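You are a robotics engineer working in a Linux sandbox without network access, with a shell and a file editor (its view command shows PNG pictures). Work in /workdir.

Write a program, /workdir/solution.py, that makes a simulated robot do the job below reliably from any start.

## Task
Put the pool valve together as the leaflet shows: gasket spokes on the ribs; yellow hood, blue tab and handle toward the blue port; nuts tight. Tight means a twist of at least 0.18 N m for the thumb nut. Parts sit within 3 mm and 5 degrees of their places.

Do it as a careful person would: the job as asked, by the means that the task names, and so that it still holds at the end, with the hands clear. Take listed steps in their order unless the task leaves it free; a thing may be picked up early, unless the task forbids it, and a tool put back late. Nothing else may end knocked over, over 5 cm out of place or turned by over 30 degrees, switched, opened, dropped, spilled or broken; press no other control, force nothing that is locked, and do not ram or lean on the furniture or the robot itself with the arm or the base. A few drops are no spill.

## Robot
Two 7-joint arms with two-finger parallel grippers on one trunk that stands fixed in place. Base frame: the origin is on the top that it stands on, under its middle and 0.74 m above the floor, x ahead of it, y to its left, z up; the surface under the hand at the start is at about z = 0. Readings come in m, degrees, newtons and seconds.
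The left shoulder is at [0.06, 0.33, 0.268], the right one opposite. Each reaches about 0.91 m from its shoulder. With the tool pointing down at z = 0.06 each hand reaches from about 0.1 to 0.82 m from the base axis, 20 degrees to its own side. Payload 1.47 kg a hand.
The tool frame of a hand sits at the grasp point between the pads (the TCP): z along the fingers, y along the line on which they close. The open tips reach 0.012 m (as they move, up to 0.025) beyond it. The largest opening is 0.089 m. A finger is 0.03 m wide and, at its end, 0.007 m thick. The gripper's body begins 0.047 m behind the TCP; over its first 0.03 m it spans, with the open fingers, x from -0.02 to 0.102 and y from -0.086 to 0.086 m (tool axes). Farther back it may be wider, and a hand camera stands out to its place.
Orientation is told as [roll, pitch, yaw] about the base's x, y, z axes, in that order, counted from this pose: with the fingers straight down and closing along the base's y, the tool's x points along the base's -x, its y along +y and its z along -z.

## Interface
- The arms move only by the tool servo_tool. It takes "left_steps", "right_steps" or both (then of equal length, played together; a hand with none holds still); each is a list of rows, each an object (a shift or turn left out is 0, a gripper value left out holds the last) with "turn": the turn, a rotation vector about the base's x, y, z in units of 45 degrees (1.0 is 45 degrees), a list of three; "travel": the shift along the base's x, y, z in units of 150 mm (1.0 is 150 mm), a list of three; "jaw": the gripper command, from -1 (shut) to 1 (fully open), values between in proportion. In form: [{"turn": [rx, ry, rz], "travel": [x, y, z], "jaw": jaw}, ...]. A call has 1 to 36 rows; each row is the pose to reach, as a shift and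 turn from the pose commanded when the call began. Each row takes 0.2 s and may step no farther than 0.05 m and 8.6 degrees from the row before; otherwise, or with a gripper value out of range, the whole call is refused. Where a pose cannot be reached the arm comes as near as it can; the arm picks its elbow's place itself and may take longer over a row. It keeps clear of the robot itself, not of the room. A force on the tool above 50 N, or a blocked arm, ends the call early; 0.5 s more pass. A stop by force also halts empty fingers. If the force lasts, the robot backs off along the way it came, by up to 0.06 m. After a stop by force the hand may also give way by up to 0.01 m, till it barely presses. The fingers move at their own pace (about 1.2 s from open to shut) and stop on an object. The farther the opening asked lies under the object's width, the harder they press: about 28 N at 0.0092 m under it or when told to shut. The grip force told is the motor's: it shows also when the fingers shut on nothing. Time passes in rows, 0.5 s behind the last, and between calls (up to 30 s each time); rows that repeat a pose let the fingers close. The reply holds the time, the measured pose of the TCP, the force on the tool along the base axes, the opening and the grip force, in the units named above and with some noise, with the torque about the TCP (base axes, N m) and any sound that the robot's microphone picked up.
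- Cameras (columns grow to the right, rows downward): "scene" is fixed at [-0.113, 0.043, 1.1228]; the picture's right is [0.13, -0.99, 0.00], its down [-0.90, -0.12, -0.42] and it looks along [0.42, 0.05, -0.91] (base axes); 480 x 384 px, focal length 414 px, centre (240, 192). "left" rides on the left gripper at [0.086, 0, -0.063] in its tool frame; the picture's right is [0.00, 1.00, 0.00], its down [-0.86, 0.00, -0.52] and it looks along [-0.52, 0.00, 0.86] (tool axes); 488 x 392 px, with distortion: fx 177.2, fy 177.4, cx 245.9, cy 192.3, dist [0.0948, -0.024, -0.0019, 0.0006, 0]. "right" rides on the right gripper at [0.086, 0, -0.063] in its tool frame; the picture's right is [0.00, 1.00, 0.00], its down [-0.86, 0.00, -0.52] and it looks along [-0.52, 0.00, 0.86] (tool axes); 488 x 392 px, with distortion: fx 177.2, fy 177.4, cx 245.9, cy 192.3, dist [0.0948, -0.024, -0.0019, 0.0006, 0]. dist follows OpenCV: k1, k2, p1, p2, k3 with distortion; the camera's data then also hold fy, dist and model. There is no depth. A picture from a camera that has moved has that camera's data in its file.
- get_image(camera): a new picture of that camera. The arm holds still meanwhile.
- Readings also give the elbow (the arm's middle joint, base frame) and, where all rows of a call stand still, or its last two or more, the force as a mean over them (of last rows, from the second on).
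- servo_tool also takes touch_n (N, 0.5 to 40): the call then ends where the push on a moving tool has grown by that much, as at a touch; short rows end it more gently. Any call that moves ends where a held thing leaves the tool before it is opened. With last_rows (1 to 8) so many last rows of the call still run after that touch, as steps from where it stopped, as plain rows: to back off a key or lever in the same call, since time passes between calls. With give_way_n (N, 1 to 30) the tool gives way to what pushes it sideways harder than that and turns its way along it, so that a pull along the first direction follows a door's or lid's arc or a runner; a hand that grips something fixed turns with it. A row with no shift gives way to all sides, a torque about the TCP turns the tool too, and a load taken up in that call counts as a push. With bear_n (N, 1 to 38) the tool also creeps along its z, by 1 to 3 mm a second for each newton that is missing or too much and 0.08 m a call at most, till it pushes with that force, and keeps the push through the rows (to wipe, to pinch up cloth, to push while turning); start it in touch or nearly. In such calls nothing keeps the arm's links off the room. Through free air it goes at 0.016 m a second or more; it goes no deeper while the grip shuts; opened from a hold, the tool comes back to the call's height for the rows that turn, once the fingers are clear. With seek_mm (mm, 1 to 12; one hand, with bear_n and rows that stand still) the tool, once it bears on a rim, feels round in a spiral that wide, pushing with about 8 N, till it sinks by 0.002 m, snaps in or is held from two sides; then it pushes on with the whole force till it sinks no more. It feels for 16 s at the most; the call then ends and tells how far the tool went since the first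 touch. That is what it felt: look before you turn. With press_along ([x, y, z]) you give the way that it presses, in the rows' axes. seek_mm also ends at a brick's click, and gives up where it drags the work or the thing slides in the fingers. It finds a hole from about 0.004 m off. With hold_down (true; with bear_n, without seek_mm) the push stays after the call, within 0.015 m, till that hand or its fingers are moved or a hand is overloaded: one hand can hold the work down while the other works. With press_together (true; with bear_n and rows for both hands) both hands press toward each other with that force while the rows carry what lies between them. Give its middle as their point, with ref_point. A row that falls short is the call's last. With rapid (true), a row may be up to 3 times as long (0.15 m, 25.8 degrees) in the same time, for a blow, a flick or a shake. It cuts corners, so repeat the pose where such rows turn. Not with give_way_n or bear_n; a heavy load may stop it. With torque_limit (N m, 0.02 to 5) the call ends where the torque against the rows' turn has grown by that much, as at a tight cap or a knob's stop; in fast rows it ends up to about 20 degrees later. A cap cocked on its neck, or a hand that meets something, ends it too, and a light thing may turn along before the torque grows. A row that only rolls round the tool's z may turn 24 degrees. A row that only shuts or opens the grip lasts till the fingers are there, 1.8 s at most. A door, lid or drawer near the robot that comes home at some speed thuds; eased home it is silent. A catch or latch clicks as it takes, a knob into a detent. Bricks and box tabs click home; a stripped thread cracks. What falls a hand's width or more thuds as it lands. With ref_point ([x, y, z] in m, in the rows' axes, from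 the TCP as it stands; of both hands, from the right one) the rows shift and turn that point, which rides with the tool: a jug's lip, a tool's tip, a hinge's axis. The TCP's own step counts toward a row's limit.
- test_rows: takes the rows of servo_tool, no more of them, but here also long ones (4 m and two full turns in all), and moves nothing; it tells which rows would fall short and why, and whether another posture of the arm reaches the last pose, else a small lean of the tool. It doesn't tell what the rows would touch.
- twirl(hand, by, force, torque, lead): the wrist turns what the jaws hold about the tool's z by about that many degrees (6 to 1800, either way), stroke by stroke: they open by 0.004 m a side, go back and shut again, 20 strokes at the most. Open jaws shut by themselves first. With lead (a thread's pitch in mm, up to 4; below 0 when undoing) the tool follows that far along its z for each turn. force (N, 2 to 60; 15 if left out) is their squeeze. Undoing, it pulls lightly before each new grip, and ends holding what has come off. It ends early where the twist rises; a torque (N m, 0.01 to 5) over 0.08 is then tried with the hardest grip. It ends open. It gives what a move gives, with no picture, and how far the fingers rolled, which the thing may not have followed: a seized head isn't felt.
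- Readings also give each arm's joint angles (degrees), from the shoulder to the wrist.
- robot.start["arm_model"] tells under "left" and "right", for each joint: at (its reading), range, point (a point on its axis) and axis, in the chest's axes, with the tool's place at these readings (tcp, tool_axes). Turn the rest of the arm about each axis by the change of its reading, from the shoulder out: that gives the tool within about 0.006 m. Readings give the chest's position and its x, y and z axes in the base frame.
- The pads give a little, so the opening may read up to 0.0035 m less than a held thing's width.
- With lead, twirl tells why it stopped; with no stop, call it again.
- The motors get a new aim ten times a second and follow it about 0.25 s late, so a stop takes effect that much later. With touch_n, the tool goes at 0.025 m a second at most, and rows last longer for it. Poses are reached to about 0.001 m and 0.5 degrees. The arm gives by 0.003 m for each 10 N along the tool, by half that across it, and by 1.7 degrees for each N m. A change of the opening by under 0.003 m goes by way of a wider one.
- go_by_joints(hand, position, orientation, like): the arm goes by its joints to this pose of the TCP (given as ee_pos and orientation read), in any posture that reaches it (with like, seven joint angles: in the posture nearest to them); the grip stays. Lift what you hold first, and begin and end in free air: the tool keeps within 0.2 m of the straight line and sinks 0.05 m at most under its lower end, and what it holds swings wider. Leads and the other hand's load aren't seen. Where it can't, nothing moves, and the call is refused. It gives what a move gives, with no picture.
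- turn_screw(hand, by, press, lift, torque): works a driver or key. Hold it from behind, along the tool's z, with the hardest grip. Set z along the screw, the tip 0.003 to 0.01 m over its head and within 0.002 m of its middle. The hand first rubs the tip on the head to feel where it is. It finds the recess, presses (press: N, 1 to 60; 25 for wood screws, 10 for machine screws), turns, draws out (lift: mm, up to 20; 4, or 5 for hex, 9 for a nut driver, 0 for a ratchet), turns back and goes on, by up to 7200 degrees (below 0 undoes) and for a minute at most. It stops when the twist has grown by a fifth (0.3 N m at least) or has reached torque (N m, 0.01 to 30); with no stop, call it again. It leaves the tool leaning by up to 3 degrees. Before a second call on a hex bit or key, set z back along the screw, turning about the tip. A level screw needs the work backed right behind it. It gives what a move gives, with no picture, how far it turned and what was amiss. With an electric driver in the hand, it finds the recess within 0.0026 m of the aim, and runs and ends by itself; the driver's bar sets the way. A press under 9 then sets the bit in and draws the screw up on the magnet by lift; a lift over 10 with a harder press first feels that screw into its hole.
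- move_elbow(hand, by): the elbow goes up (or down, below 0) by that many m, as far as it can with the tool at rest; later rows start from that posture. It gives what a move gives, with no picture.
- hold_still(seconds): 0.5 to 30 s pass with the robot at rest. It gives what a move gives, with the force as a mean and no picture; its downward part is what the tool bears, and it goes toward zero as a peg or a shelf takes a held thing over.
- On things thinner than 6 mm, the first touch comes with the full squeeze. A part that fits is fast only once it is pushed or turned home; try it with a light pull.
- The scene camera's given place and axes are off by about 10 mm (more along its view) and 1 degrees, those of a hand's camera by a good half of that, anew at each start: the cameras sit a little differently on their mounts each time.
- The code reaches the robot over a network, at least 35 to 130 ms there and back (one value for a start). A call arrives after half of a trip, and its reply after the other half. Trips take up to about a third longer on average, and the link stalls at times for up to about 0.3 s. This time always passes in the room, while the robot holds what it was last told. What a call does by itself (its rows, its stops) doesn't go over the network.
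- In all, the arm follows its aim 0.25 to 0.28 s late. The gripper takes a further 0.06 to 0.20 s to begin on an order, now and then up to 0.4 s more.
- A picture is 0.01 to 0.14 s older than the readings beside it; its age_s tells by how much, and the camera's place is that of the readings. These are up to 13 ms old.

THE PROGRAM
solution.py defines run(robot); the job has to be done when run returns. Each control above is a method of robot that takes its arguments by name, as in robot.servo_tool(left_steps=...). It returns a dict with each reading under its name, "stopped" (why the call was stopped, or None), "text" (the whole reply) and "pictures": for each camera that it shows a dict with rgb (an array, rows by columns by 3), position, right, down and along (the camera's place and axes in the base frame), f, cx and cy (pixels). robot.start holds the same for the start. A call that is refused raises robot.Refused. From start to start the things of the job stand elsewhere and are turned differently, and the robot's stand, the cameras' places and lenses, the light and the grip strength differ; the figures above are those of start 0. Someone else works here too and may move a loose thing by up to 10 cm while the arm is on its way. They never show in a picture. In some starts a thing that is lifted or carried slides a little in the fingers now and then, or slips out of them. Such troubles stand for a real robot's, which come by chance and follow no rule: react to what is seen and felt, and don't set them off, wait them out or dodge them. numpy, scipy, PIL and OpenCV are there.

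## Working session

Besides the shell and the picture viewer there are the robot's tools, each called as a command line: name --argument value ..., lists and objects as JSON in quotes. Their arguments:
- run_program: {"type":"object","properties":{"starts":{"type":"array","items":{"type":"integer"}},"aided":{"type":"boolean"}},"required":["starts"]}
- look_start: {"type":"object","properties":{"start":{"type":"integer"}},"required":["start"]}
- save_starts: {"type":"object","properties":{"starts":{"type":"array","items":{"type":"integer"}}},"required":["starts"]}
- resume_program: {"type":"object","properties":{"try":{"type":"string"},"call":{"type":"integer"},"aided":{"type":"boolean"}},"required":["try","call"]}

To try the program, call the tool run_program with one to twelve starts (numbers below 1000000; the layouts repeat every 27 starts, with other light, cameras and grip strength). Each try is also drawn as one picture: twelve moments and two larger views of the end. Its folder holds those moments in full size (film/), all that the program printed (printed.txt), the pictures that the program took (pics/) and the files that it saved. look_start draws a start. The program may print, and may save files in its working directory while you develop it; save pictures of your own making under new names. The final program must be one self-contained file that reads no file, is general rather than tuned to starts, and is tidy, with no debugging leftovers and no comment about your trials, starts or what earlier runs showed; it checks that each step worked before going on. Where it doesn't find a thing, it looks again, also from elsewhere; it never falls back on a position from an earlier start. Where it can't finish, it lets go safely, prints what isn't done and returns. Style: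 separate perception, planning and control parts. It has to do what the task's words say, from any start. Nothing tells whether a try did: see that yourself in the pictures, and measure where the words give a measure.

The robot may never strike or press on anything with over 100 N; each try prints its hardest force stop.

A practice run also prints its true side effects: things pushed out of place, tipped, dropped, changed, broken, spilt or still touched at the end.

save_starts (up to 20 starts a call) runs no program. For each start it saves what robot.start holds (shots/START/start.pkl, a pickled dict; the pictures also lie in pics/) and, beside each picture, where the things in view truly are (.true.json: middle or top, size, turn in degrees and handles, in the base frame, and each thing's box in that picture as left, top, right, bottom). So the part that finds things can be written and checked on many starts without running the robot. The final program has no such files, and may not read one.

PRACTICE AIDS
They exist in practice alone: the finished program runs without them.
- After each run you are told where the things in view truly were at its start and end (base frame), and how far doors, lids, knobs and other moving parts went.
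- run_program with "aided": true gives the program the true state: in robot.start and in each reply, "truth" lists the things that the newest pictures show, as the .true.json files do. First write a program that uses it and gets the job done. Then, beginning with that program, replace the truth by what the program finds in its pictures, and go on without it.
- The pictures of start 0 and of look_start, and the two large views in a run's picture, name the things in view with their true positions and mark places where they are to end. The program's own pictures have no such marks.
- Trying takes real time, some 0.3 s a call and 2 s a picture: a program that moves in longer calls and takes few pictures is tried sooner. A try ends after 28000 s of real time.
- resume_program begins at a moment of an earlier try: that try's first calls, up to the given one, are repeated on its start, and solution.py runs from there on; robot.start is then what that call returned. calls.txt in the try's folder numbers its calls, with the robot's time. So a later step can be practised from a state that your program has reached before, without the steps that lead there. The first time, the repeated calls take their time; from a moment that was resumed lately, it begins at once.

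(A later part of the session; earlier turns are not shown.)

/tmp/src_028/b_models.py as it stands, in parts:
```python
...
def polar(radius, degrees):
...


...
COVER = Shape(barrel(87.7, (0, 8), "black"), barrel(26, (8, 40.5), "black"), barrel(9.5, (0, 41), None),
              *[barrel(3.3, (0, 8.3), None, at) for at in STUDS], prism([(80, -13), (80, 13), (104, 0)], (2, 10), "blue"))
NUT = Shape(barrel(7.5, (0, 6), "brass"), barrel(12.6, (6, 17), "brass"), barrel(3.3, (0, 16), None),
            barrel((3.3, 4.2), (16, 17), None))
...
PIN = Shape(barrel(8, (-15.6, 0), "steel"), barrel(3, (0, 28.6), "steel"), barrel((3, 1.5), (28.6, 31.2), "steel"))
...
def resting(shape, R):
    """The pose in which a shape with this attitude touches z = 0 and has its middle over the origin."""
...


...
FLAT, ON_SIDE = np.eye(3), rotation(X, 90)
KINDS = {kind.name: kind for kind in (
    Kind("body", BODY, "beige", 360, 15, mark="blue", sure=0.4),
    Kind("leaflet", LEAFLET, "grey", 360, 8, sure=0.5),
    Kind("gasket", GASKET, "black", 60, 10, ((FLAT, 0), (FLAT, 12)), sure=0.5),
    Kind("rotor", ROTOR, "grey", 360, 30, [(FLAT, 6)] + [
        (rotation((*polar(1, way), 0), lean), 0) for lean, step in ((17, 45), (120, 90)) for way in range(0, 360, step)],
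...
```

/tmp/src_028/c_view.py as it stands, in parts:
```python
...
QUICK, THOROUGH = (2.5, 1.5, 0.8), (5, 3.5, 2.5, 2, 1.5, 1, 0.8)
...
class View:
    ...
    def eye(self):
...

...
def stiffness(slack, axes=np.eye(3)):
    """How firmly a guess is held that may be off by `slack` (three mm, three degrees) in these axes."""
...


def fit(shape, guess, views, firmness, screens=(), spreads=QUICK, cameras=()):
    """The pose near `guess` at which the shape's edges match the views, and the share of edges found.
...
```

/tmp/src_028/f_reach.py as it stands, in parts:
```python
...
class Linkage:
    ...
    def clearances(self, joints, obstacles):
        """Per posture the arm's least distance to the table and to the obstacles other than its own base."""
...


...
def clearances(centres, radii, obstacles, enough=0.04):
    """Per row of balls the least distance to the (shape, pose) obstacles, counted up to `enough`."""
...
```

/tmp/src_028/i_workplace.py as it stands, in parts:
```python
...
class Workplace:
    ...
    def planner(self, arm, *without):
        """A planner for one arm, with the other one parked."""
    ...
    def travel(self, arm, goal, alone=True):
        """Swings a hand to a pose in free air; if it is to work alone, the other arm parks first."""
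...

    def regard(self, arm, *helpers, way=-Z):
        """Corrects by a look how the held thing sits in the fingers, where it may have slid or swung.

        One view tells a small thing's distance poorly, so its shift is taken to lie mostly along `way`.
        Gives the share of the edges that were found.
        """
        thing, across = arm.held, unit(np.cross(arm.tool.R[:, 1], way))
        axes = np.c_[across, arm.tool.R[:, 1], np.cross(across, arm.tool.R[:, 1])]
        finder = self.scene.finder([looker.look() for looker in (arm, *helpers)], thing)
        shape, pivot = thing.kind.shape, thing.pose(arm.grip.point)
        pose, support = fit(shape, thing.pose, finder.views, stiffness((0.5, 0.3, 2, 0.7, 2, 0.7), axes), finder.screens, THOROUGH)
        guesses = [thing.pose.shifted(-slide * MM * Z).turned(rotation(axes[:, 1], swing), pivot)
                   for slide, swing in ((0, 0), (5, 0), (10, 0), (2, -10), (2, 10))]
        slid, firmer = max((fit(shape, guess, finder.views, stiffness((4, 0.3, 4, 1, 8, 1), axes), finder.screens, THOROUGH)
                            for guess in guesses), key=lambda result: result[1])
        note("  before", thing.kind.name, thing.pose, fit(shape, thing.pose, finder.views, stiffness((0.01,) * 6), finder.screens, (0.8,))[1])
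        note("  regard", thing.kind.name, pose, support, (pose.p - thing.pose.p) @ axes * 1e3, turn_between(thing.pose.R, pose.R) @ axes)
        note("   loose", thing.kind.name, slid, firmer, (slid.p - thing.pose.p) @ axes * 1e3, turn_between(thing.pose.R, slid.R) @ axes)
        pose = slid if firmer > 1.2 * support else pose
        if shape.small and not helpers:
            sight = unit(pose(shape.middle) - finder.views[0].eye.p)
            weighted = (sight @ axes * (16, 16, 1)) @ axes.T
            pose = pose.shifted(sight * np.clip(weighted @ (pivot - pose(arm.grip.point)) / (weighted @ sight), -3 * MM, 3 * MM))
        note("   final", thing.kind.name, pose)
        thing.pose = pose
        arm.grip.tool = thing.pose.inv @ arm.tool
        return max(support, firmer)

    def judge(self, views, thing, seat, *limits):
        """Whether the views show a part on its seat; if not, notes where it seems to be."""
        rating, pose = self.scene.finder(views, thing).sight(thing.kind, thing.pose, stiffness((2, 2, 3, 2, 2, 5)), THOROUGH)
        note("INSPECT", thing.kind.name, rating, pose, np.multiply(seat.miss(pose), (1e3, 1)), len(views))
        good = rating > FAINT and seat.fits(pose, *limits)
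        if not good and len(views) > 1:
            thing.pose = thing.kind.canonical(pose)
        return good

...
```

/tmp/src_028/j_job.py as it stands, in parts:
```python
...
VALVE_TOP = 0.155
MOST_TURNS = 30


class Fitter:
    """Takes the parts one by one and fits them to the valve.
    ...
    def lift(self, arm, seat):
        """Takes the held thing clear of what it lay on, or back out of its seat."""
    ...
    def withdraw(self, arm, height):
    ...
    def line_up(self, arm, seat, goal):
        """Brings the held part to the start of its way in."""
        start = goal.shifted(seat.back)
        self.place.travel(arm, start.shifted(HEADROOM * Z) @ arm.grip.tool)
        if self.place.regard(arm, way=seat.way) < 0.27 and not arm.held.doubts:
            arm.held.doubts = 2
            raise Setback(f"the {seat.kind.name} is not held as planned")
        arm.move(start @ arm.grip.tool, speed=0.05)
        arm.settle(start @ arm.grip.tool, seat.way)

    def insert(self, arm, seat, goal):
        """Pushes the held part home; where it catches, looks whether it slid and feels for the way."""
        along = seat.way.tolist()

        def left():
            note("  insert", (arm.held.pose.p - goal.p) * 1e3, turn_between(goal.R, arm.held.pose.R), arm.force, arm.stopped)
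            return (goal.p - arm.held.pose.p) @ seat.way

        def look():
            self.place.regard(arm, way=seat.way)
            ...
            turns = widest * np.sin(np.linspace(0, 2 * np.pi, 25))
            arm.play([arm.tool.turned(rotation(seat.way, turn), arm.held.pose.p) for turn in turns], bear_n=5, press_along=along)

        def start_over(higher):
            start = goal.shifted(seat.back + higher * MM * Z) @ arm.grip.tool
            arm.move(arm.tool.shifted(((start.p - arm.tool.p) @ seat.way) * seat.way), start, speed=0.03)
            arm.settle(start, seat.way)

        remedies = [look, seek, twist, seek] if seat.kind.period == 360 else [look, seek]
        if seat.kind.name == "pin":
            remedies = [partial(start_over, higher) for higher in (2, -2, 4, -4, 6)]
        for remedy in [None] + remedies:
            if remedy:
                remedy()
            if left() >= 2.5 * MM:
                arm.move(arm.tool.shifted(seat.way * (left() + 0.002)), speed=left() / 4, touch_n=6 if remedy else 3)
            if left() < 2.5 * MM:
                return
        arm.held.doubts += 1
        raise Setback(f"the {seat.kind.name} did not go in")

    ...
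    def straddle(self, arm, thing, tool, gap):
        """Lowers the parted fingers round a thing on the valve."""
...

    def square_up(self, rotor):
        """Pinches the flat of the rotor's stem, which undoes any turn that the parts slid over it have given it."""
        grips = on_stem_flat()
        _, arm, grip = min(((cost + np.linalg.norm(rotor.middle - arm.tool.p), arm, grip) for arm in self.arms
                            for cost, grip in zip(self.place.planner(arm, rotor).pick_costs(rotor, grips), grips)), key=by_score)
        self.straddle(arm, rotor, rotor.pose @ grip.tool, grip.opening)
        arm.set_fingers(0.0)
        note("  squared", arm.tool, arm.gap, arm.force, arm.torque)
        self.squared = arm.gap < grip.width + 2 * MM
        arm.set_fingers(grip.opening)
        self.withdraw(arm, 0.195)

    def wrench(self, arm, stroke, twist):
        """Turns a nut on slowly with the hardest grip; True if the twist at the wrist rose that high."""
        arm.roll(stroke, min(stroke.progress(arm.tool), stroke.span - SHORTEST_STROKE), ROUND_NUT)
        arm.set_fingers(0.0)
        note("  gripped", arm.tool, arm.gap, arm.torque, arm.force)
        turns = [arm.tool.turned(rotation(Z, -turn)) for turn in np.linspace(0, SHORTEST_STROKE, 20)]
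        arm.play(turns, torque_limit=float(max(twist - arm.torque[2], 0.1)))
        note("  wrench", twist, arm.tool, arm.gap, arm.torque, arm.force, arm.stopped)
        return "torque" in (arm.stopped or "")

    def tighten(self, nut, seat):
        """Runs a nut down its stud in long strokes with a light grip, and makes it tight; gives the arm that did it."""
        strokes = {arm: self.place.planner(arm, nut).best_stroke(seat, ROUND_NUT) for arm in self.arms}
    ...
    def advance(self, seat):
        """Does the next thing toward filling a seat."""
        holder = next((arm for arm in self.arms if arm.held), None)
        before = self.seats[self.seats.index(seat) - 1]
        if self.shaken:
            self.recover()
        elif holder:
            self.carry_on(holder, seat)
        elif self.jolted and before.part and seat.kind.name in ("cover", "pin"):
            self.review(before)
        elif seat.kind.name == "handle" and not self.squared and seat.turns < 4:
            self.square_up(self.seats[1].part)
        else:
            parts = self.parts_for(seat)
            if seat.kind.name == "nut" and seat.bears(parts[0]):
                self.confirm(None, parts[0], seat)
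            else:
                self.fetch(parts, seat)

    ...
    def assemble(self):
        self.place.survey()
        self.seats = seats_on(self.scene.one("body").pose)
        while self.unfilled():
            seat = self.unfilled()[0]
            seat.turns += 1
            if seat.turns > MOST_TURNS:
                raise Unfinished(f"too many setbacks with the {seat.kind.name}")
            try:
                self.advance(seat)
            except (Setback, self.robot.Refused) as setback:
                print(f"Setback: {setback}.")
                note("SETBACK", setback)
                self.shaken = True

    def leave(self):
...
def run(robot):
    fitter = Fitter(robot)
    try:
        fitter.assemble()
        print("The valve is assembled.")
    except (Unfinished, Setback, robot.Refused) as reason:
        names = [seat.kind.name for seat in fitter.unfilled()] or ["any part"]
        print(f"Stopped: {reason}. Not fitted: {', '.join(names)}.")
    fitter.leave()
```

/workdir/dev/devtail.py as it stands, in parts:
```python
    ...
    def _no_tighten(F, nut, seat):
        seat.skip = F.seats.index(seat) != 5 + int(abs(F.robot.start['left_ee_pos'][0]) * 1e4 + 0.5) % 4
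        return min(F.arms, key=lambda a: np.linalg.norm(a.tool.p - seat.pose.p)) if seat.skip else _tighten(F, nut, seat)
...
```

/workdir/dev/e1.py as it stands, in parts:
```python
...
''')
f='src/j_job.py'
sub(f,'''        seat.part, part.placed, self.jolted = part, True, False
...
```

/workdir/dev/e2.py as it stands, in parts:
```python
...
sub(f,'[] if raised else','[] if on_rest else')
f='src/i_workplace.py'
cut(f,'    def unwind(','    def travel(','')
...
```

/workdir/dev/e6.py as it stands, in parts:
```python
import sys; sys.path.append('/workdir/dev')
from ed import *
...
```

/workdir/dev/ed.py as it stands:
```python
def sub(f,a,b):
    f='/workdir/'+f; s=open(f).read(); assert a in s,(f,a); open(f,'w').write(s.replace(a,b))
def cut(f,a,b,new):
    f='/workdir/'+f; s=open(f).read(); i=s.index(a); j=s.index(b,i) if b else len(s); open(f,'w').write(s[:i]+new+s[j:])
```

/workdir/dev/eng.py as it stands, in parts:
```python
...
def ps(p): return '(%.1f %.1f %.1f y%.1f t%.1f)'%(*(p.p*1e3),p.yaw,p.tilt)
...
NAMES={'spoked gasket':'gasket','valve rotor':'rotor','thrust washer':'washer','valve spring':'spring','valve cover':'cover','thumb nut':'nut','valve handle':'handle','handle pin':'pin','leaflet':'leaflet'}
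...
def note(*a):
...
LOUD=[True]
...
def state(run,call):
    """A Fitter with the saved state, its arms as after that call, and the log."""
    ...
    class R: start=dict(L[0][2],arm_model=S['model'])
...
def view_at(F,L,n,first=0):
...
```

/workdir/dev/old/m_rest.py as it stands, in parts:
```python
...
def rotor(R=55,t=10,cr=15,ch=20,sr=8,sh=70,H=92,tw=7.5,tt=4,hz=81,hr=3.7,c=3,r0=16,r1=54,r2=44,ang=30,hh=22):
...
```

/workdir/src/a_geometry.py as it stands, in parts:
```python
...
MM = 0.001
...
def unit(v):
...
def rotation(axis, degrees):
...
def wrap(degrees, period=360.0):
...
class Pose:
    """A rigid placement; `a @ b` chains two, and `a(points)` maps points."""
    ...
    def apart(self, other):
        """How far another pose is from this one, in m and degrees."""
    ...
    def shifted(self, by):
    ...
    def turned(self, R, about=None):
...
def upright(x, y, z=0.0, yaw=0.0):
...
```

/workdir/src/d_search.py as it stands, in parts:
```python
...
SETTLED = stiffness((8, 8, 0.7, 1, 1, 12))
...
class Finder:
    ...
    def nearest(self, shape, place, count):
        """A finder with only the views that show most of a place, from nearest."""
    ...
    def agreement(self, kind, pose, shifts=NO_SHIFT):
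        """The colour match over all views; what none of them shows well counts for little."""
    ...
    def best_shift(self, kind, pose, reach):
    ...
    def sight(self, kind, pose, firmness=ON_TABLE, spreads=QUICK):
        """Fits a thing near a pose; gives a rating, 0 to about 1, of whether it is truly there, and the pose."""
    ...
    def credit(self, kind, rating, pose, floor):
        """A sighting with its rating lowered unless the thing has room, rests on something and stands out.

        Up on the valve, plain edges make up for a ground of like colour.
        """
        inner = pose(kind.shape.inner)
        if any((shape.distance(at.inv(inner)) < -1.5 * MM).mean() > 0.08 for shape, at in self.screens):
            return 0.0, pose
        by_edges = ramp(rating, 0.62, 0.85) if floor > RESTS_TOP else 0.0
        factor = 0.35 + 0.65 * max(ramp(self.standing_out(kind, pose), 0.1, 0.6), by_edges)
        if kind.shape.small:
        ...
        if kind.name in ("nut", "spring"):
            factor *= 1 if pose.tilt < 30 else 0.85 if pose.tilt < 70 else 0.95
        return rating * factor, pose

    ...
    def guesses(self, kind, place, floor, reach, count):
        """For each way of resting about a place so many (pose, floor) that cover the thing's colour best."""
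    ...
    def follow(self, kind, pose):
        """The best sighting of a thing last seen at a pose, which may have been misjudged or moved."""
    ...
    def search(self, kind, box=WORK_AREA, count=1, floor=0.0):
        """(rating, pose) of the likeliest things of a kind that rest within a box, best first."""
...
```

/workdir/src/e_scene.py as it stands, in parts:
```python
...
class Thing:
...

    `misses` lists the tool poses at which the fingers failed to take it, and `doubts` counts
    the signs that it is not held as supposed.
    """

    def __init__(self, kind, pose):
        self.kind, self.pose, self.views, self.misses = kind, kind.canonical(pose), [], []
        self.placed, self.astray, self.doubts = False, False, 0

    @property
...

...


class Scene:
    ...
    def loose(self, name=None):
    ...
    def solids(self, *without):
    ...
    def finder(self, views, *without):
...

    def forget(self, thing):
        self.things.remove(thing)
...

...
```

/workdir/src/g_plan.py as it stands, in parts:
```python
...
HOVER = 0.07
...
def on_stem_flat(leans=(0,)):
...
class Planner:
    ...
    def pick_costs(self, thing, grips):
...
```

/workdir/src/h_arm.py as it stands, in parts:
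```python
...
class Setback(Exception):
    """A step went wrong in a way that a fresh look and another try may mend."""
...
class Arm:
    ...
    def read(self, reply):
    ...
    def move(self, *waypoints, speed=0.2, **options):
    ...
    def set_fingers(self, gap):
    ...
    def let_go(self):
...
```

```bash
cd /workdir && cat > dev/t77.py <<'E'
"""Replays the tracks of a kind: name part parts runs..."""
from eng import *
LOUD[0]=False
name=sys.argv[1]; part,parts=int(sys.argv[2]),int(sys.argv[3]); runs=sorted(sum([glob.glob(f'/workdir/runs/{r}*') for r in sys.argv[4:]],[]))[part::parts]
kind=KINDS[name]; ok=0
for path in runs:
    run=path.split('/')[-1]; Ls=open(path+'/notes.txt').read().split('\n'); pics=[]; call=None; F=None; prior=None
    states=sorted(int(re.search(r'_(\d+).pkl',f)[1]) for f in glob.glob(path+'/state_*.pkl'))
    if not states or 'calibrated' not in ''.join(Ls): continue
    for l in Ls:
        if m:=re.search(r'STEP.*after call (\d+)',l): call=int(m[1]); F=None
        if m:=re.search(r'picture (\d+)',l): pics.append(int(m[1]))
        if m:=re.search(r'(choose|find) %s .*?\((\S+) (\S+) (\S+) y(\S+) t(\S+)\)'%name,l): prior=[float(x) for x in m.groups()[1:]]; pics=[]
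        if re.search('track %s'%name,l) and call and prior and pics:
            if F is None: F,L=state(run,call)
            V=[view_at(F,L,n) for n in pics[-2:]]; T=V[-1].truth; T=T['things'] if isinstance(T,dict) else T
            if not T: continue
            pose=Pose(np.array(prior[:3])*MM,rotation(Z,prior[3])@rotation(X,prior[4]))
            th=min(F.scene.loose(name),key=lambda t:np.linalg.norm(t.middle-pose.p),default=None)
            t0=time.time(); r,p=F.scene.finder(V,th).follow(kind,pose); mid=p(kind.shape.middle)
            c=[t for t in T if NAMES.get(t['name'])==name]
            if not c: continue
            t=min(c,key=lambda t:np.linalg.norm(t['centre']-mid)); e=np.linalg.norm(t['centre']-mid)*1e3
            if e>3 or abs(p.tilt-t['tilt'])>8: print(run,l[:7],'%.2f'%r,ps(p),'err %.1f true y%.0f t%.0f'%(e,t['yaw'],t['tilt']),'%.1fs'%(time.time()-t0),'was',l.split(name)[1][:50],flush=True)
            else: ok+=1; print('ok %.2f t%.0f %.1fs'%(r,t['tilt'],time.time()-t0),file=sys.stderr)
print('ok',ok)
E
cd dev; export OPENBLAS_NUM_THREADS=1; (python3 t77.py nut 0 2 025 026 028 > /tmp/a.txt 2>/tmp/a2.txt & python3 t77.py nut 1 2 025 026 028 > /tmp/b.txt 2>/tmp/b2.txt; wait); cat /tmp/a.txt /tmp/b.txt; cat /tmp/a2.txt /tmp/b2.txt | sort | awk '{printf "%s/%s/%s ", $2,$3,$4}'
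```

```text
026_start46  851.0  0.59 (178.6 78.1 -0.1 y2.5 t0.9) err 4.6 true y106 t90 2.2s was  0.5882 (178.6 78.1 -0.1 y3.6 t0.7) 2 | err [ 2.7 
026_start46  895.4  0.00 (379.6 -485.0 0.2 y-0.1 t44.7) err 596.7 true y-45 t0 0.1s was  0.002792 (379.6 -485.0 0.2 y-0.3 t44.7) 1 | err [
026_start46  927.7  0.11 (134.0 -422.9 12.9 y-173.8 t90.0) err 493.3 true y106 t90 1.5s was  0.2411 (153.5 -475.9 0.6 y0.2 t27.2) 1 | err [ -2
026_start46 1030.9  0.58 (178.8 77.9 -0.6 y-0.1 t0.9) err 5.0 true y106 t90 2.2s was  0.5832 (178.8 77.9 -0.6 y0.3 t1.0) 2 | err [ 2.7 
026_start46 1060.2  0.57 (178.6 78.1 -0.2 y-1.1 t0.3) err 4.7 true y106 t90 2.5s was  0.569 (178.6 78.1 -0.2 y-2.5 t0.4) 2 | err [ 2.6 
028_start78 1099.4  0.33 (452.8 5.1 16.7 y-0.2 t179.5) err 118.0 true y155 t0 2.5s was  0.3281 (452.9 4.3 16.6 y-0.4 t179.7) 2 | err [ 59
028_start78 1117.4  0.00 (298.2 15.8 6.4 y133.0 t49.9) err 129.5 true y155 t0 0.4s was  0 (293.9 16.7 6.2 y154.6 t49.2) 1 | err [-96.3 -2
028_start78 1141.7  0.31 (452.4 3.2 16.3 y-5.0 t179.6) err 118.9 true y155 t0 2.8s was  0.3238 (452.8 2.5 16.5 y-4.7 t179.7) 2 | err [ 59
028_start78 1166.2  0.16 (256.3 539.4 0.0 y-0.0 t0.1) err 398.5 true y153 t0 2.2s was  0.1619 (256.3 539.4 0.0 y-0.0 t0.1) 2 | err [-30.
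028_start78 1221.4  0.30 (437.7 -2.2 12.5 y87.5 t90.2) err 114.6 true y155 t0 3.4s was  0.3008 (437.7 -2.3 12.5 y87.8 t90.4) 2 | err [ 53
028_start78 1251.2  0.00 (36.5 687.0 17.4 y-0.0 t178.7) err 597.2 true y153 t0 0.2s was  0.2123 (182.4 699.0 12.6 y173.4 t90.0) 1 | err [-
028_start78 1366.6  0.30 (452.4 2.8 17.2 y-0.1 t179.5) err 118.4 true y155 t0 2.2s was  0.3031 (452.5 2.8 17.3 y-0.3 t179.6) 2 | err [ 59
028_start78 1386.0  0.00 (297.7 11.6 5.5 y-177.4 t48.6) err 134.4 true y155 t0 0.3s was  0.001767 (296.1 10.5 5.9 y165.4 t49.7) 1 | err [-
028_start78 1408.5  0.30 (449.1 -5.8 14.2 y121.4 t78.2) err 116.6 true y155 t0 2.0s was  0.3014 (449.1 -5.8 14.2 y121.3 t78.2) 2 | err [ 6
028_start78 1432.6  0.11 (327.8 465.6 12.8 y92.9 t91.3) err 329.0 true y153 t0 1.4s was  0.1085 (327.8 465.5 12.7 y93.2 t91.2) 2 | err [ 4
028_start78 1487.3  0.28 (438.9 -9.8 12.4 y113.6 t90.2) err 116.5 true y155 t0 4.2s was  0.2805 (438.9 -9.7 12.5 y113.7 t90.0) 2 | err [ 5
028_start78 1528.1  0.25 (686.0 564.6 0.1 y-0.0 t0.2) err 513.7 true y34 t0 0.9s was  0.2562 (686.1 564.3 0.0 y-0.0 t0.2) 2 | err [293.
ok 58
ok 35
0.53/t0/2.0s 0.58/t90/2.6s 0.59/t90/2.8s 0.60/t90/1.2s 0.60/t90/1.2s 0.61/t0/1.3s 0.61/t0/1.4s 0.61/t0/1.6s 0.61/t90/1.3s 0.61/t90/1.6s 0.62/t0/1.2s 0.62/t90/1.5s 0.62/t90/1.5s 0.63/t90/1.4s 0.65/t0/1.0s 0.66/t0/1.1s 0.67/t0/1.4s 0.68/t0/1.1s 0.68/t90/1.4s 0.69/t0/1.2s 0.69/t47/1.2s 0.69/t90/1.2s 0.70/t0/1.2s 0.70/t90/2.0s 0.71/t0/1.2s 0.71/t90/1.4s 0.72/t0/1.3s 0.73/t0/1.2s 0.73/t0/1.2s 0.73/t0/1.2s 0.74/t0/1.0s 0.74/t0/1.1s 0.74/t0/1.3s 0.74/t90/2.3s 0.75/t0/1.1s 0.75/t0/1.1s 0.75/t0/1.2s 0.75/t90/2.1s 0.76/t0/1.1s 0.76/t0/1.1s 0.76/t0/1.1s 0.76/t0/1.1s 0.76/t0/1.1s 0.76/t0/1.2s 0.76/t0/1.2s 0.76/t0/1.3s 0.77/t0/1.0s 0.77/t0/1.1s 0.77/t0/1.1s 0.77/t0/1.1s 0.77/t0/1.1s 0.77/t0/1.2s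 0.77/t0/1.2s 0.77/t0/1.2s 0.77/t0/1.3s 0.77/t90/2.0s 0.78/t0/0.6s 0.78/t0/0.7s 0.78/t0/1.1s 0.78/t0/1.1s 0.78/t0/1.1s 0.78/t0/1.1s 0.78/t0/1.2s 0.78/t0/1.3s 0.78/t0/1.3s 0.78/t90/2.1s 0.78/t90/2.3s 0.79/t0/1.0s 0.79/t0/1.1s 0.79/t0/1.1s 0.79/t0/1.2s 0.80/t0/1.0s 0.80/t0/1.0s 0.80/t0/1.0s 0.80/t0/1.1s 0.80/t0/1.1s 0.81/t0/1.1s 0.81/t0/1.1s 0.81/t0/1.1s 0.81/t0/1.2s 0.81/t0/1.3s 0.82/t0/0.6s 0.82/t0/1.1s 0.82/t0/1.2s 0.83/t0/0.6s 0.83/t0/1.2s 0.83/t0/1.3s 0.84/t0/1.1s 0.84/t0/1.2s 0.85/t0/1.1s 0.85/t0/1.2s 0.86/t0/1.1s 0.88/t0/1.2s 
```

```bash
cd /workdir && cat > dev/t78.py <<'E'
from eng import *
import re
run='026_start46'; Ls=open(f'/workdir/runs/{run}/notes.txt').read().split('\n'); pics=[]; kind=KINDS['nut']
for l in Ls:
    if m:=re.search(r'STEP.*after call (\d+)',l): call=int(m[1])
    if m:=re.search(r'picture (\d+)',l): pics.append(int(m[1]))
    if 'track nut' in l and '(178.' in l:
        F,L=state(run,call); V=[view_at(F,L,n) for n in pics[-2:]]
        th=min(F.scene.loose('nut'),key=lambda t:np.linalg.norm(t.middle-(0.176,0.077,0))); near=F.scene.finder(V,th); place=np.array([0.177,0.077,0]); reach=0.45*NUT.radius; R=[]
        for pose,floor in near.nearest(NUT,place,1).guesses(kind,place,0.0,reach,15):
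            _,p=near.best_shift(kind,pose,reach/3)
            r,q=near.sight(kind,p,SETTLED); sup=fit(NUT,q,V,SETTLED,near.screens,(0.8,))[1]
            R.append((r,ps(q),'r %.2f agree %.2f sup %.2f credit %.2f'%(r,near.agreement(kind,q)[0],sup,near.credit(kind,r,q,0)[0])))
        print(l[:40],pics[-2:]); [print(*x[1:]) for x in sorted(R,reverse=True)[:4]]
E
cd dev; OPENBLAS_NUM_THREADS=1 python3 t78.py
```

```text
 851.0   track nut 0.5882 (178.6 78.1 -0 [447, 450]
(167.7 74.9 12.1 y104.2 t91.3) r 0.60 agree 0.74 sup 0.31 credit 0.57
(178.6 78.1 -0.1 y5.0 t0.8) r 0.59 agree 0.74 sup 0.26 credit 0.59
(168.3 72.9 12.0 y114.4 t90.7) r 0.58 agree 0.75 sup 0.28 credit 0.56
(174.8 85.0 5.8 y21.9 t50.6) r 0.58 agree 0.76 sup 0.24 credit 0.49
1030.9   track nut 0.5832 (178.8 77.9 -0 [557, 560]
(167.8 74.7 11.8 y105.7 t91.1) r 0.61 agree 0.75 sup 0.30 credit 0.58
(178.8 77.9 -0.6 y-0.6 t0.9) r 0.58 agree 0.73 sup 0.27 credit 0.58
(175.2 84.9 5.4 y19.6 t50.5) r 0.57 agree 0.75 sup 0.24 credit 0.49
(180.9 84.3 5.9 y-27.9 t48.8) r 0.57 agree 0.71 sup 0.28 credit 0.48
1060.2   track nut 0.569 (178.6 78.1 -0. [571, 574]
(168.0 73.6 12.2 y110.3 t91.1) r 0.59 agree 0.74 sup 0.29 credit 0.56
(167.8 74.7 12.4 y104.7 t91.1) r 0.59 agree 0.74 sup 0.30 credit 0.56
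(178.6 78.1 -0.3 y-0.7 t0.3) r 0.57 agree 0.71 sup 0.27 credit 0.57
(175.3 84.9 5.3 y18.8 t49.7) r 0.56 agree 0.74 sup 0.24 credit 0.47
1207.2   track nut 0.6087 (178.5 78.0 -0 [660, 663]
(167.8 73.7 12.5 y110.6 t91.2) r 0.64 agree 0.76 sup 0.33 credit 0.61
(167.4 74.9 11.9 y104.5 t90.4) r 0.62 agree 0.76 sup 0.32 credit 0.59
(178.4 78.0 -0.1 y0.2 t0.3) r 0.61 agree 0.75 sup 0.29 credit 0.61
(174.4 84.4 6.2 y23.2 t49.0) r 0.60 agree 0.77 sup 0.26 credit 0.51
```

```bash
cd /workdir && cat > /tmp/e3.py <<'E'
import sys; sys.path.append('/workdir/dev')
from ed import *
sub('src/d_search.py','''factor *= 1 if pose.tilt < 30 else 0.85 if pose.tilt < 70 else 0.95''','''factor *= 1 if pose.tilt < 30 else 0.85 if pose.tilt < 70 else 0.99 if kind.name == "nut" else 0.95''')
E
python3 /tmp/e3.py; cd dev; export OPENBLAS_NUM_THREADS=1; (python3 t77.py nut 0 2 02 > /tmp/a.txt 2>/tmp/a2.txt & python3 t77.py nut 1 2 02 > /tmp/b.txt 2>/tmp/b2.txt; wait); cat /tmp/a.txt /tmp/b.txt | grep -v "err [0-9][0-9][0-9]" | cut -c1-150; tail -qn2 /tmp/a2.txt /tmp/b2.txt
```

```text
022_start5  708.8  0.56 (292.8 142.4 103.4 y11.7 t0.2) err 11.8 true y-69 t0 5.0s was  0.7892 (297.5 148.3 104.7 y-24.6 t1.3) 1 | err [ 
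022_start5  725.5  0.58 (303.0 150.3 103.9 y-15.6 t0.9) err 15.4 true y-69 t0 3.2s was  0.5396 (303.2 149.7 103.8 y16.7 t2.2) 3 | err [ 9
022_start5  757.4  0.48 (303.4 150.6 115.7 y-74.0 t91.1) err 14.7 true y-69 t0 4.2s was  0.4607 (303.3 150.6 115.6 y-74.0 t91.0) 2 | err [
022_start5  789.1  0.56 (290.2 146.8 103.9 y-3.6 t0.1) err 11.8 true y-69 t0 5.1s was  0.5244 (290.4 146.7 104.1 y0.3 t0.4) 4 | err [-2.
022_start5  812.3  0.40 (298.7 150.1 102.4 y21.7 t3.8) err 11.6 true y-69 t0 4.5s was  0.2719 (355.5 159.4 6.2 y-20.1 t49.4) 4 | err [ 6
ok 63
023_start32  468.4  0.72 (187.3 252.9 122.0 y9.7 t179.3) err 5.6 true y-118 t0 2.0s was  0.6894 (187.3 252.9 122.0 y-11.7 t179.4) 2 | err 
023_start32  689.5  0.73 (187.5 253.0 122.0 y4.6 t179.8) err 5.5 true y-118 t0 2.1s was  0.7046 (187.5 253.0 121.9 y7.8 t179.8) 2 | err [0
023_start32  711.6  0.68 (187.0 252.9 122.2 y3.7 t179.1) err 5.7 true y-118 t0 2.1s was  0.661 (187.2 253.2 121.6 y13.8 t179.3) 4 | err [0
ok 63
ok 0.76 t0 1.2s
ok 0.73 t0 1.2s
ok 0.81 t0 1.1s
ok 0.80 t0 1.1s
```

```bash
cd /workdir && cat > dev/t79.py <<'E'
from eng import *
LOUD[0]=False
name=sys.argv[1]; kind=KINDS[name]; out={}
for path in sorted(glob.glob('/workdir/runs/02[5-8]*')):
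    run=path.split('/')[-1]; Ls=open(path+'/notes.txt').read().split('\n'); F=None; done=False
    if 'calibrated' not in ''.join(Ls): continue
    for l in Ls:
        if m:=re.search(r'STEP.*after call (\d+)',l): call=int(m[1])
        if m:=re.search(r'picture (\d+)',l): pic=int(m[1])
        m=re.search(r'final %s \((\S+) (\S+) (\S+) y(\S+) t(\S+)\).*true y(\S+) t(\S+)'%name,l)
        if m and not done and float(m[7])<=1 and float(m[3])>110:
            done=True; F,L=state(run,call); v=view_at(F,L,pic); th=F.scene.loose(name)[0]; fd=F.scene.finder([v],th)
            x,y,z,yaw,_,ty,_=[float(a) for a in m.groups()]; across=unit(np.cross(v.tool.R[:,1],-Z)); axes=np.c_[across,v.tool.R[:,1],np.cross(across,v.tool.R[:,1])]
            row=[]
            for slack in (0.7,4):
                for d in (0,-6,6):
                    p,s=fit(kind.shape,upright(x*MM,y*MM,z*MM,ty+d),[v],stiffness((0.5,0.3,2,0.7,2,slack),axes),fd.screens,THOROUGH)
                    row.append('%5.1f/%.2f'%(wrap(p.yaw-ty),s))
            print(run,'cam y%.0f'%wrap(v.tool.yaw-ty),*row,flush=True)
E
cd dev; export OPENBLAS_NUM_THREADS=1; (python3 t79.py cover > /tmp/a.txt & python3 t79.py rotor > /tmp/b.txt; wait); cat /tmp/a.txt; echo; head -8 /tmp/b.txt
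```

```text
026_start34 cam y170  -0.0/0.46  -4.9/0.42   5.4/0.40  -0.0/0.46  -4.0/0.43   5.3/0.41
026_start46 cam y-168  -0.4/0.44  -5.6/0.37   4.7/0.39  -0.4/0.44  -5.5/0.37   3.8/0.39
026_start58 cam y130  -0.1/0.48  -5.1/0.42   5.1/0.40  -0.1/0.48  -5.0/0.42   5.0/0.40
026_start65 cam y102  -0.2/0.49  -5.4/0.41   4.9/0.44  -0.3/0.49  -5.3/0.41   4.7/0.44
028_start62 cam y90  -0.6/0.40  -5.9/0.36   4.8/0.37  -0.6/0.40  -4.8/0.35   4.6/0.37
028_start63 cam y72  -0.2/0.48  -5.5/0.41   5.0/0.38  -0.3/0.47  -3.5/0.41   4.9/0.38
028_start66 cam y30  -0.4/0.47  -5.5/0.40   4.8/0.40  -0.4/0.47  -5.4/0.40   4.6/0.40
028_start67 cam y80   0.3/0.47  -4.8/0.41   5.1/0.39   0.3/0.47  -4.2/0.41   5.1/0.39
028_start68 cam y160  -0.6/0.48  -5.6/0.42   5.1/0.42  -0.6/0.48  -3.7/0.39   5.0/0.43
028_start70 cam y105  -0.5/0.44  -5.7/0.34   4.9/0.36  -0.7/0.45  -5.7/0.35   3.6/0.36
028_start72 cam y60  -0.5/0.43  -5.4/0.34   4.5/0.34  -0.7/0.43  -5.3/0.34   4.3/0.34
028_start76 cam y88  -0.4/0.48  -5.7/0.44   4.7/0.45  -0.8/0.49  -5.0/0.45   4.4/0.45
028_start77 cam y166  -0.3/0.44  -5.2/0.41   4.9/0.37  -0.6/0.44  -4.2/0.40   4.7/0.38
028_start78 cam y101   0.4/0.40  -5.1/0.37   5.2/0.38   0.4/0.40  -5.1/0.37   4.8/0.37
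028_start79 cam y50   0.1/0.49  -5.4/0.40   5.2/0.40   0.1/0.49  -4.7/0.40   5.0/0.39
028_start80 cam y100  -0.2/0.46  -5.7/0.42   4.7/0.44  -0.2/0.46  -5.7/0.42   4.3/0.44

026_start34 cam y0  -0.0/0.37  -5.8/0.33   5.8/0.31  -0.1/0.37  -0.1/0.37  -0.1/0.37
026_start46 cam y-0   0.0/0.35  -6.0/0.30   5.8/0.29   0.0/0.35   0.0/0.35   0.1/0.35
026_start58 cam y-180   0.1/0.49  -5.1/0.43   5.1/0.46   0.1/0.49   0.0/0.49   4.8/0.46
026_start65 cam y0   0.2/0.33  -5.7/0.27   5.4/0.28   0.2/0.33   0.2/0.33   0.2/0.33
028_start62 cam y0  -0.4/0.41  -5.9/0.36   5.5/0.35  -0.4/0.41  -0.5/0.41  -0.4/0.42
028_start63 cam y-180  -0.2/0.53  -5.6/0.49   5.8/0.49  -0.2/0.53  -0.2/0.53   3.3/0.51
028_start66 cam y-0  -0.8/0.42  -6.3/0.37   5.5/0.36  -0.9/0.42  -1.0/0.42  -0.9/0.42
028_start67 cam y-0  -0.2/0.43  -5.7/0.39   5.6/0.38  -0.2/0.43  -0.2/0.43  -0.2/0.43
```

```bash
cd /workdir && python3 - <<'E'
s=open('/workdir/dev/t79.py').read()
a=s.index("            for slack in"); b=s.index("            print(run,")
s=s[:a]+'''            for d in (0,-5,8.3):
                firm=stiffness((0.5,0.3,2,0.7,2,0.7),axes); t0=time.time()
                p,s=fit(kind.shape,upright(x*MM,y*MM,z*MM,ty+d),[v],firm,fd.screens,THOROUGH)
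                R=[fit(kind.shape,p@upright(0,0,0,t),[v],firm,fd.screens) for t in range(-12,13,2)]
                p,s=max(R,key=lambda r:r[1])
                row.append('%5.1f/%.2f/%.2f'%(wrap(p.yaw-ty),s,max(q[1] for q in R if abs(wrap(q[0].yaw-p.yaw))>2.5)))
            row.append('%.1fs'%(time.time()-t0))
'''+s[b:]
open('/workdir/dev/t79.py','w').write(s)
E
cd dev; export OPENBLAS_NUM_THREADS=1; (python3 t79.py cover > /tmp/a.txt & python3 t79.py rotor > /tmp/b.txt; wait); cat /tmp/a.txt; echo; cat /tmp/b.txt
```

```text
026_start34 cam y170  -0.6/0.50/0.43  -0.6/0.50/0.43  -0.6/0.49/0.43 0.3s
026_start46 cam y-168  -1.1/0.45/0.39   0.3/0.44/0.39  -1.0/0.45/0.39 0.3s
026_start58 cam y130  -0.1/0.48/0.42  -0.1/0.48/0.42  -0.2/0.48/0.41 0.3s
026_start65 cam y102  -0.1/0.49/0.44  -0.4/0.49/0.44  -0.4/0.49/0.43 0.3s
028_start62 cam y90   0.0/0.42/0.37  -0.0/0.41/0.37   0.2/0.43/0.37 0.3s
028_start63 cam y72  -0.9/0.49/0.41  -0.8/0.48/0.41  -0.1/0.48/0.40 0.3s
028_start66 cam y30  -0.9/0.48/0.40  -0.1/0.47/0.40  -0.9/0.48/0.41 0.3s
028_start67 cam y80   0.3/0.47/0.41   0.5/0.47/0.41   0.7/0.48/0.41 0.3s
028_start68 cam y160  -0.7/0.48/0.43  -0.6/0.48/0.43  -0.6/0.48/0.42 0.3s
028_start70 cam y105  -0.6/0.45/0.37  -0.8/0.45/0.37  -0.8/0.45/0.37 0.3s
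028_start72 cam y60  -0.6/0.43/0.34  -0.7/0.43/0.34  -0.6/0.43/0.34 0.3s
028_start76 cam y88   0.2/0.53/0.45   0.1/0.53/0.45  -1.1/0.53/0.45 0.3s
028_start77 cam y166  -1.1/0.49/0.40  -1.1/0.49/0.40  -1.1/0.48/0.40 0.3s
028_start78 cam y101  -0.1/0.43/0.38   0.0/0.42/0.37   0.7/0.41/0.38 0.3s
028_start79 cam y50   0.1/0.48/0.40   0.1/0.49/0.40   0.1/0.48/0.40 0.3s
028_start80 cam y100  -1.0/0.51/0.44  -0.9/0.50/0.43  -0.9/0.51/0.43 0.3s

026_start34 cam y0  -0.1/0.37/0.33  -0.2/0.37/0.32  -0.0/0.37/0.31 0.4s
026_start46 cam y-0   0.3/0.35/0.29   0.2/0.35/0.30   0.2/0.35/0.29 0.4s
026_start58 cam y-180   0.1/0.49/0.46  -0.0/0.49/0.46   0.0/0.49/0.46 0.4s
026_start65 cam y0  -0.1/0.33/0.28   0.0/0.33/0.28   0.1/0.32/0.28 0.4s
028_start62 cam y0  -0.4/0.41/0.36  -0.3/0.41/0.36  -0.4/0.41/0.36 0.4s
028_start63 cam y-180  -0.2/0.53/0.50  -0.2/0.53/0.50  -0.2/0.53/0.50 0.4s
028_start66 cam y-0  -0.9/0.42/0.37  -1.1/0.42/0.36  -0.9/0.42/0.36 0.4s
028_start67 cam y-0  -0.2/0.43/0.39  -0.2/0.43/0.39  -0.3/0.43/0.38 0.4s
028_start68 cam y-0  -0.3/0.40/0.35  -0.4/0.40/0.35  -0.3/0.40/0.35 0.4s
028_start70 cam y-1  -1.1/0.41/0.37  -0.9/0.41/0.37  -1.0/0.41/0.35 0.4s
028_start72 cam y180  -0.7/0.39/0.38  -0.8/0.39/0.38  -0.5/0.39/0.37 0.4s
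028_start77 cam y-0  -0.5/0.36/0.31   0.5/0.32/0.29  -0.5/0.33/0.28 0.4s
028_start78 cam y-0  -0.2/0.48/0.43  -0.4/0.47/0.43  -0.3/0.47/0.43 0.4s
028_start79 cam y0   0.3/0.48/0.43   0.4/0.48/0.42   0.5/0.48/0.43 0.4s
028_start80 cam y180  -0.3/0.53/0.48  -0.4/0.53/0.48  -0.1/0.53/0.48 0.4s
```

```bash
cd /workdir && cat > /tmp/e4.py <<'E'
import sys; sys.path.append('/workdir/dev')
from ed import *
w='src/i_workplace.py'
cut(w,'    def regard(self, arm, *helpers, way=-Z):','    def judge(','''    def regard(self, arm, *helpers, way=-Z):
        """Corrects by a look how the held thing sits in the fingers; gives the share of its edges that were found."""
        views = [looker.look() for looker in (arm, *helpers)]
        support = self.scene.refit_held(arm.held, arm.grip.point, views, way)
        arm.grip.tool = arm.held.pose.inv @ arm.tool
        return support

''')
sub('src/e_scene.py','''    def forget(self, thing):''','''    def refit_held(self, thing, pinch, views, way):
        """Places anew a thing that the first view's hand holds at its point `pinch`; gives the share of edges found.

        It may have slid or swung, and the cover may have spun. One view tells a small thing's distance
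        poorly, so its shift is taken to lie mostly along `way`.
        """
        shape, pivot, closing = thing.kind.shape, thing.pose(pinch), views[0].tool.R[:, 1]
        across = unit(np.cross(closing, way))
        axes = np.c_[across, closing, np.cross(across, closing)]

        def best(guesses, slack):
            return max((fit(shape, guess, views, stiffness(slack, axes), self.solids(thing), THOROUGH) for guess in guesses),
                       key=itemgetter(1))

        snug = (0.5, 0.3, 2, 0.7, 0.3 if shape is PIN else 2, 0.7)
        pose, support = best([thing.pose], snug)
        slid, firmer = best([thing.pose.shifted(-slide * MM * Z).turned(rotation(closing, swing), pivot)
                             for slide, swing in ((0, 0), (5, 0), (10, 0), (2, -10), (2, 10))], (4, 0.3, 4, 1, 8, 1))
        note("  before", thing.kind.name, thing.pose)
        note("  regard", thing.kind.name, pose, support)
        note("   loose", thing.kind.name, slid, firmer)
        pose = slid if firmer > 1.2 * support else pose
        if shape is COVER:
            spun, spun_support = best([pose @ upright(0, 0, 0, turn) for turn in range(-12, 13, 2)], snug)
            note("    spun", thing.kind.name, spun, spun_support)
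            pose, firmer = (spun, spun_support) if spun.apart(pose)[1] > 2 else (pose, firmer)
        if shape.small and len(views) == 1:
            sight = unit(pose(shape.middle) - views[0].eye.p)
            weighted = (sight @ axes * (16, 16, 1)) @ axes.T
            pose = pose.shifted(sight * np.clip(weighted @ (pivot - pose(pinch)) / (weighted @ sight), -3 * MM, 3 * MM))
        note("   final", thing.kind.name, pose)
        thing.pose = pose
        return max(support, firmer)

    def forget(self, thing):''')
e='src/e_scene.py'
sub(e,'''    `misses` lists the tool poses at which the fingers failed to take it, and `doubts` counts
    the signs that it is not held as supposed.''','''    `misses` lists the tool poses at which the fingers failed to take it, `doubts` counts the signs
    that it is not held as supposed, and `returns` how often it was put down again for that.''')
sub(e,'self.placed, self.astray, self.doubts = False, False, 0','self.placed, self.astray, self.doubts, self.returns = False, False, 0, 0')
j='src/j_job.py'
sub(j,'''MOST_TURNS = 30
''','''MOST_TURNS = 30
LEAST_EDGES = {"nut": 0.36, "handle": 0.36, "pin": 0.36}
''')
sub(j,'''        if self.place.regard(arm, way=seat.way) < 0.27 and not arm.held.doubts:
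            arm.held.doubts = 2
''','''        if self.place.regard(arm, way=seat.way) < LEAST_EDGES.get(seat.kind.name, 0.27) and arm.held.returns < 2:
            arm.held.doubts, arm.held.returns = 2, arm.held.returns + 1
''')
sub(j,'''        """Pushes the held part home; where it catches, looks whether it slid and feels for the way."""''',
'''        """Pushes the held part home; where it catches, looks whether it slid, and the next time also feels for the way.

        The cover is not moved sideways for that, as it would drag the rotor round.
        """''')
sub(j,'''        remedies = [look, seek, twist, seek] if seat.kind.period == 360 else [look, seek]
        if seat.kind.name == "pin":
            remedies = [partial(start_over, higher) for higher in (2, -2, 4, -4, 6)]
''','''        feels = {"cover": [twist], "rotor": [seek, twist, seek], "handle": [seek, twist, seek]}.get(seat.kind.name, [seek])
        remedies = [look] + (feels if arm.held.doubts else [])
        if seat.kind.name == "pin":
            remedies = [partial(start_over, higher) for higher in (-2.5, 2.5, -5)]
''')
sub(j,'''touch_n=6 if remedy else 3)''','''touch_n=6 if remedy and seat.kind.name != "pin" else 3)''')
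sub(j,'''        arm.held.doubts += 1
''','''        arm.held.doubts += 2 if seat.kind.name == "pin" else 1
''')
cut(j,'    def square_up(self, rotor):','    def wrench(','''    def square_up(self, rotor):
        """Finds the flat of the rotor's stem by pinching it, and undoes any turn that the parts slid over it have given it."""
        self.jolted, self.squared, grips = False, True, on_stem_flat()
        cost, arm, grip = min(((cost + np.linalg.norm(rotor.middle - arm.tool.p), arm, grip) for arm in self.arms
                               for cost, grip in zip(self.place.planner(arm, rotor).pick_costs(rotor, grips), grips)), key=by_score)
        if np.isinf(cost):
            return
        square = rotor.pose @ grip.tool
        self.straddle(arm, rotor, square, grip.opening)
        for turn in (0, 30, -30, 60, -60, 0):
            if turn:
                arm.move(square.turned(rotation(Z, turn)))
            arm.set_fingers(0.0)
            note("  squared", arm.tool, arm.gap, arm.force, arm.torque)
            on_flat = arm.gap < grip.width + 2 * MM
            if on_flat and turn:
                arm.move(square, torque_limit=0.8)
                note("  turned back", arm.tool, arm.gap, arm.force, arm.torque, arm.stopped)
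            arm.set_fingers(grip.opening)
            if on_flat:
                break
        self.withdraw(arm, 0.195)

'''.replace('(0, 30, -30, 60, -60, 0)','(0, 30, -30, 60, -60)'))
sub(j,'''seat.kind.name == "handle" and not self.squared and seat.turns < 4:''','''seat.kind.name == "handle" and (self.jolted or not self.squared):''')
sub(j,'''    except (Unfinished, Setback, robot.Refused) as reason:
''','''    except Exception as reason:
        note(traceback.format_exc())
''')
E
python3 /tmp/e4.py; cat dev/build.py
```

```text
import glob,sys,re
src=''.join(open(f).read()+'\n' for f in sorted(glob.glob('/workdir/src/[a-z]_*.py')))
if 'final' in sys.argv:
    import ast
    lines=src.split('\n'); drop=set()
    for n in ast.walk(ast.parse(src)):
        if isinstance(n,ast.Expr) and isinstance(n.value,ast.Call) and getattr(n.value.func,'id','')=='note': drop|=set(range(n.lineno-1,n.end_lineno))
    src='\n'.join(l for i,l in enumerate(lines) if i not in drop).rstrip()+'\n'
else:
    for extra in sys.argv[1:]:
        if extra.startswith('resume='):
            run,call=extra[7:].split(':'); src+='RESUME=%r\n'%glob.glob(f'/workdir/runs/{run}*/state_{call}.pkl')[0]
        elif extra=='noscrew': src+='SKIP_SCREW=True\n'
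        elif extra.startswith('cap='): src+='CAP=%s\n'%extra[4:]
        elif extra.startswith('stop='): src+='STOP_AT=%s\n'%extra[5:]
        else: src+=open(extra).read()
    src+=open('/workdir/dev/devtail.py').read()
compile(src,'solution.py','exec'); open('/workdir/solution.py','w').write(src); print(len(src.split('\n')),'lines')
```

```bash
cd /workdir && python3 - <<'E'
import sys; sys.path.append('/workdir/dev')
from ed import *
j='src/j_job.py'
sub(j,'''            except (Setback, self.robot.Refused) as setback:
                print(f"Setback: {setback}.")


def run''','''            except Exception as reason:
                print(f"The {arm.side} hand could not be taken clear: {reason}.")


def run''')
E
cat > dev/x_faults.py <<'E'

# ---- practice: provoke awkward states by the program's own actions ----
_carry_on, _square = Fitter.carry_on, Fitter.square_up
def _rng(F):
    if not hasattr(F, '_rng'): F._rng = np.random.default_rng(int(abs(F.robot.start['left_ee_pos'][0]) * 1e4))
    return F._rng
def _carry(F, arm, seat):
    thing, done = arm.held, vars(F).setdefault('_done', set())
    index = F.seats.index(seat)
    if index in (6, 10) and index not in done and thing.kind is seat.kind:
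        F.lift(arm, seat)
        centre, rng, pl = F.seats[4].pose.p * (1, 1, 0), _rng(F), F.place.planner(arm, thing)
        goals = []
        for _ in range(300):
            R = rotation(Z, rng.uniform(0, 360)) @ (ON_SIDE if index == 10 else rotation(Z, rng.uniform(0, 360)).T @ rotation(X, 0))
            if index == 6: R = rotation(rotation(Z, rng.uniform(0, 360)) @ X, 42) @ R
            R = R @ rotation(Z, rng.uniform(0, 360))
            goal = resting(thing.kind.shape, R).shifted(centre + (*polar(rng.uniform(0.043, 0.06), rng.uniform(0, 360)), 0.102))
            if clearances(goal(thing.kind.shape.corners)[None], 0.0, pl.obstacles)[0] > 0.001: goals.append(goal)
        costs = pl.costs([g @ arm.grip.tool for g in goals], arm.grip.opening, HOVER * Z)
        if np.isfinite(costs.min()):
            done.add(index)
            goal = goals[int(np.flatnonzero(costs < costs.min() + 1)[0])]
            note('FAULT drop', thing.kind.name, goal)
            F.place.travel(arm, goal.shifted(0.07 * Z) @ arm.grip.tool)
            arm.move(goal @ arm.grip.tool, touch_n=3); arm.let_go(); F.withdraw(arm, 0.2)
            thing.astray = True
            raise Setback('let go on purpose')
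    _carry_on(F, arm, seat)
Fitter.carry_on = _carry
def _square_up(F, rotor):
    if not hasattr(F, '_turned'):
        F._turned = True; grips = on_stem_flat()
        cost, arm, grip = min(((c + np.linalg.norm(rotor.middle - a.tool.p), a, g) for a in F.arms for c, g in zip(F.place.planner(a, rotor).pick_costs(rotor, grips), grips)), key=by_score)
        square = rotor.pose @ grip.tool; turn = _rng(F).choice([-65, -45, -25, 20, 42, 55])
        F.straddle(arm, rotor, square, grip.opening); arm.set_fingers(0.0); arm.move(square.turned(rotation(Z, turn)), torque_limit=0.8)
        note('FAULT turned', turn, arm.tool, arm.gap, arm.torque, arm.stopped); arm.set_fingers(grip.opening); F.withdraw(arm, 0.195); arm.look()
    _square(F, rotor)
Fitter.square_up = _square_up
E
python3 dev/build.py cap=500 noscrew dev/x_faults.py; sed -n '/SKIP_SCREW/,/_inspect/p' dev/devtail.py | head -3
```

```text
2370 lines
if globals().get('SKIP_SCREW'):
    _tighten = Fitter.tighten
    def _no_tighten(F, nut, seat):
```

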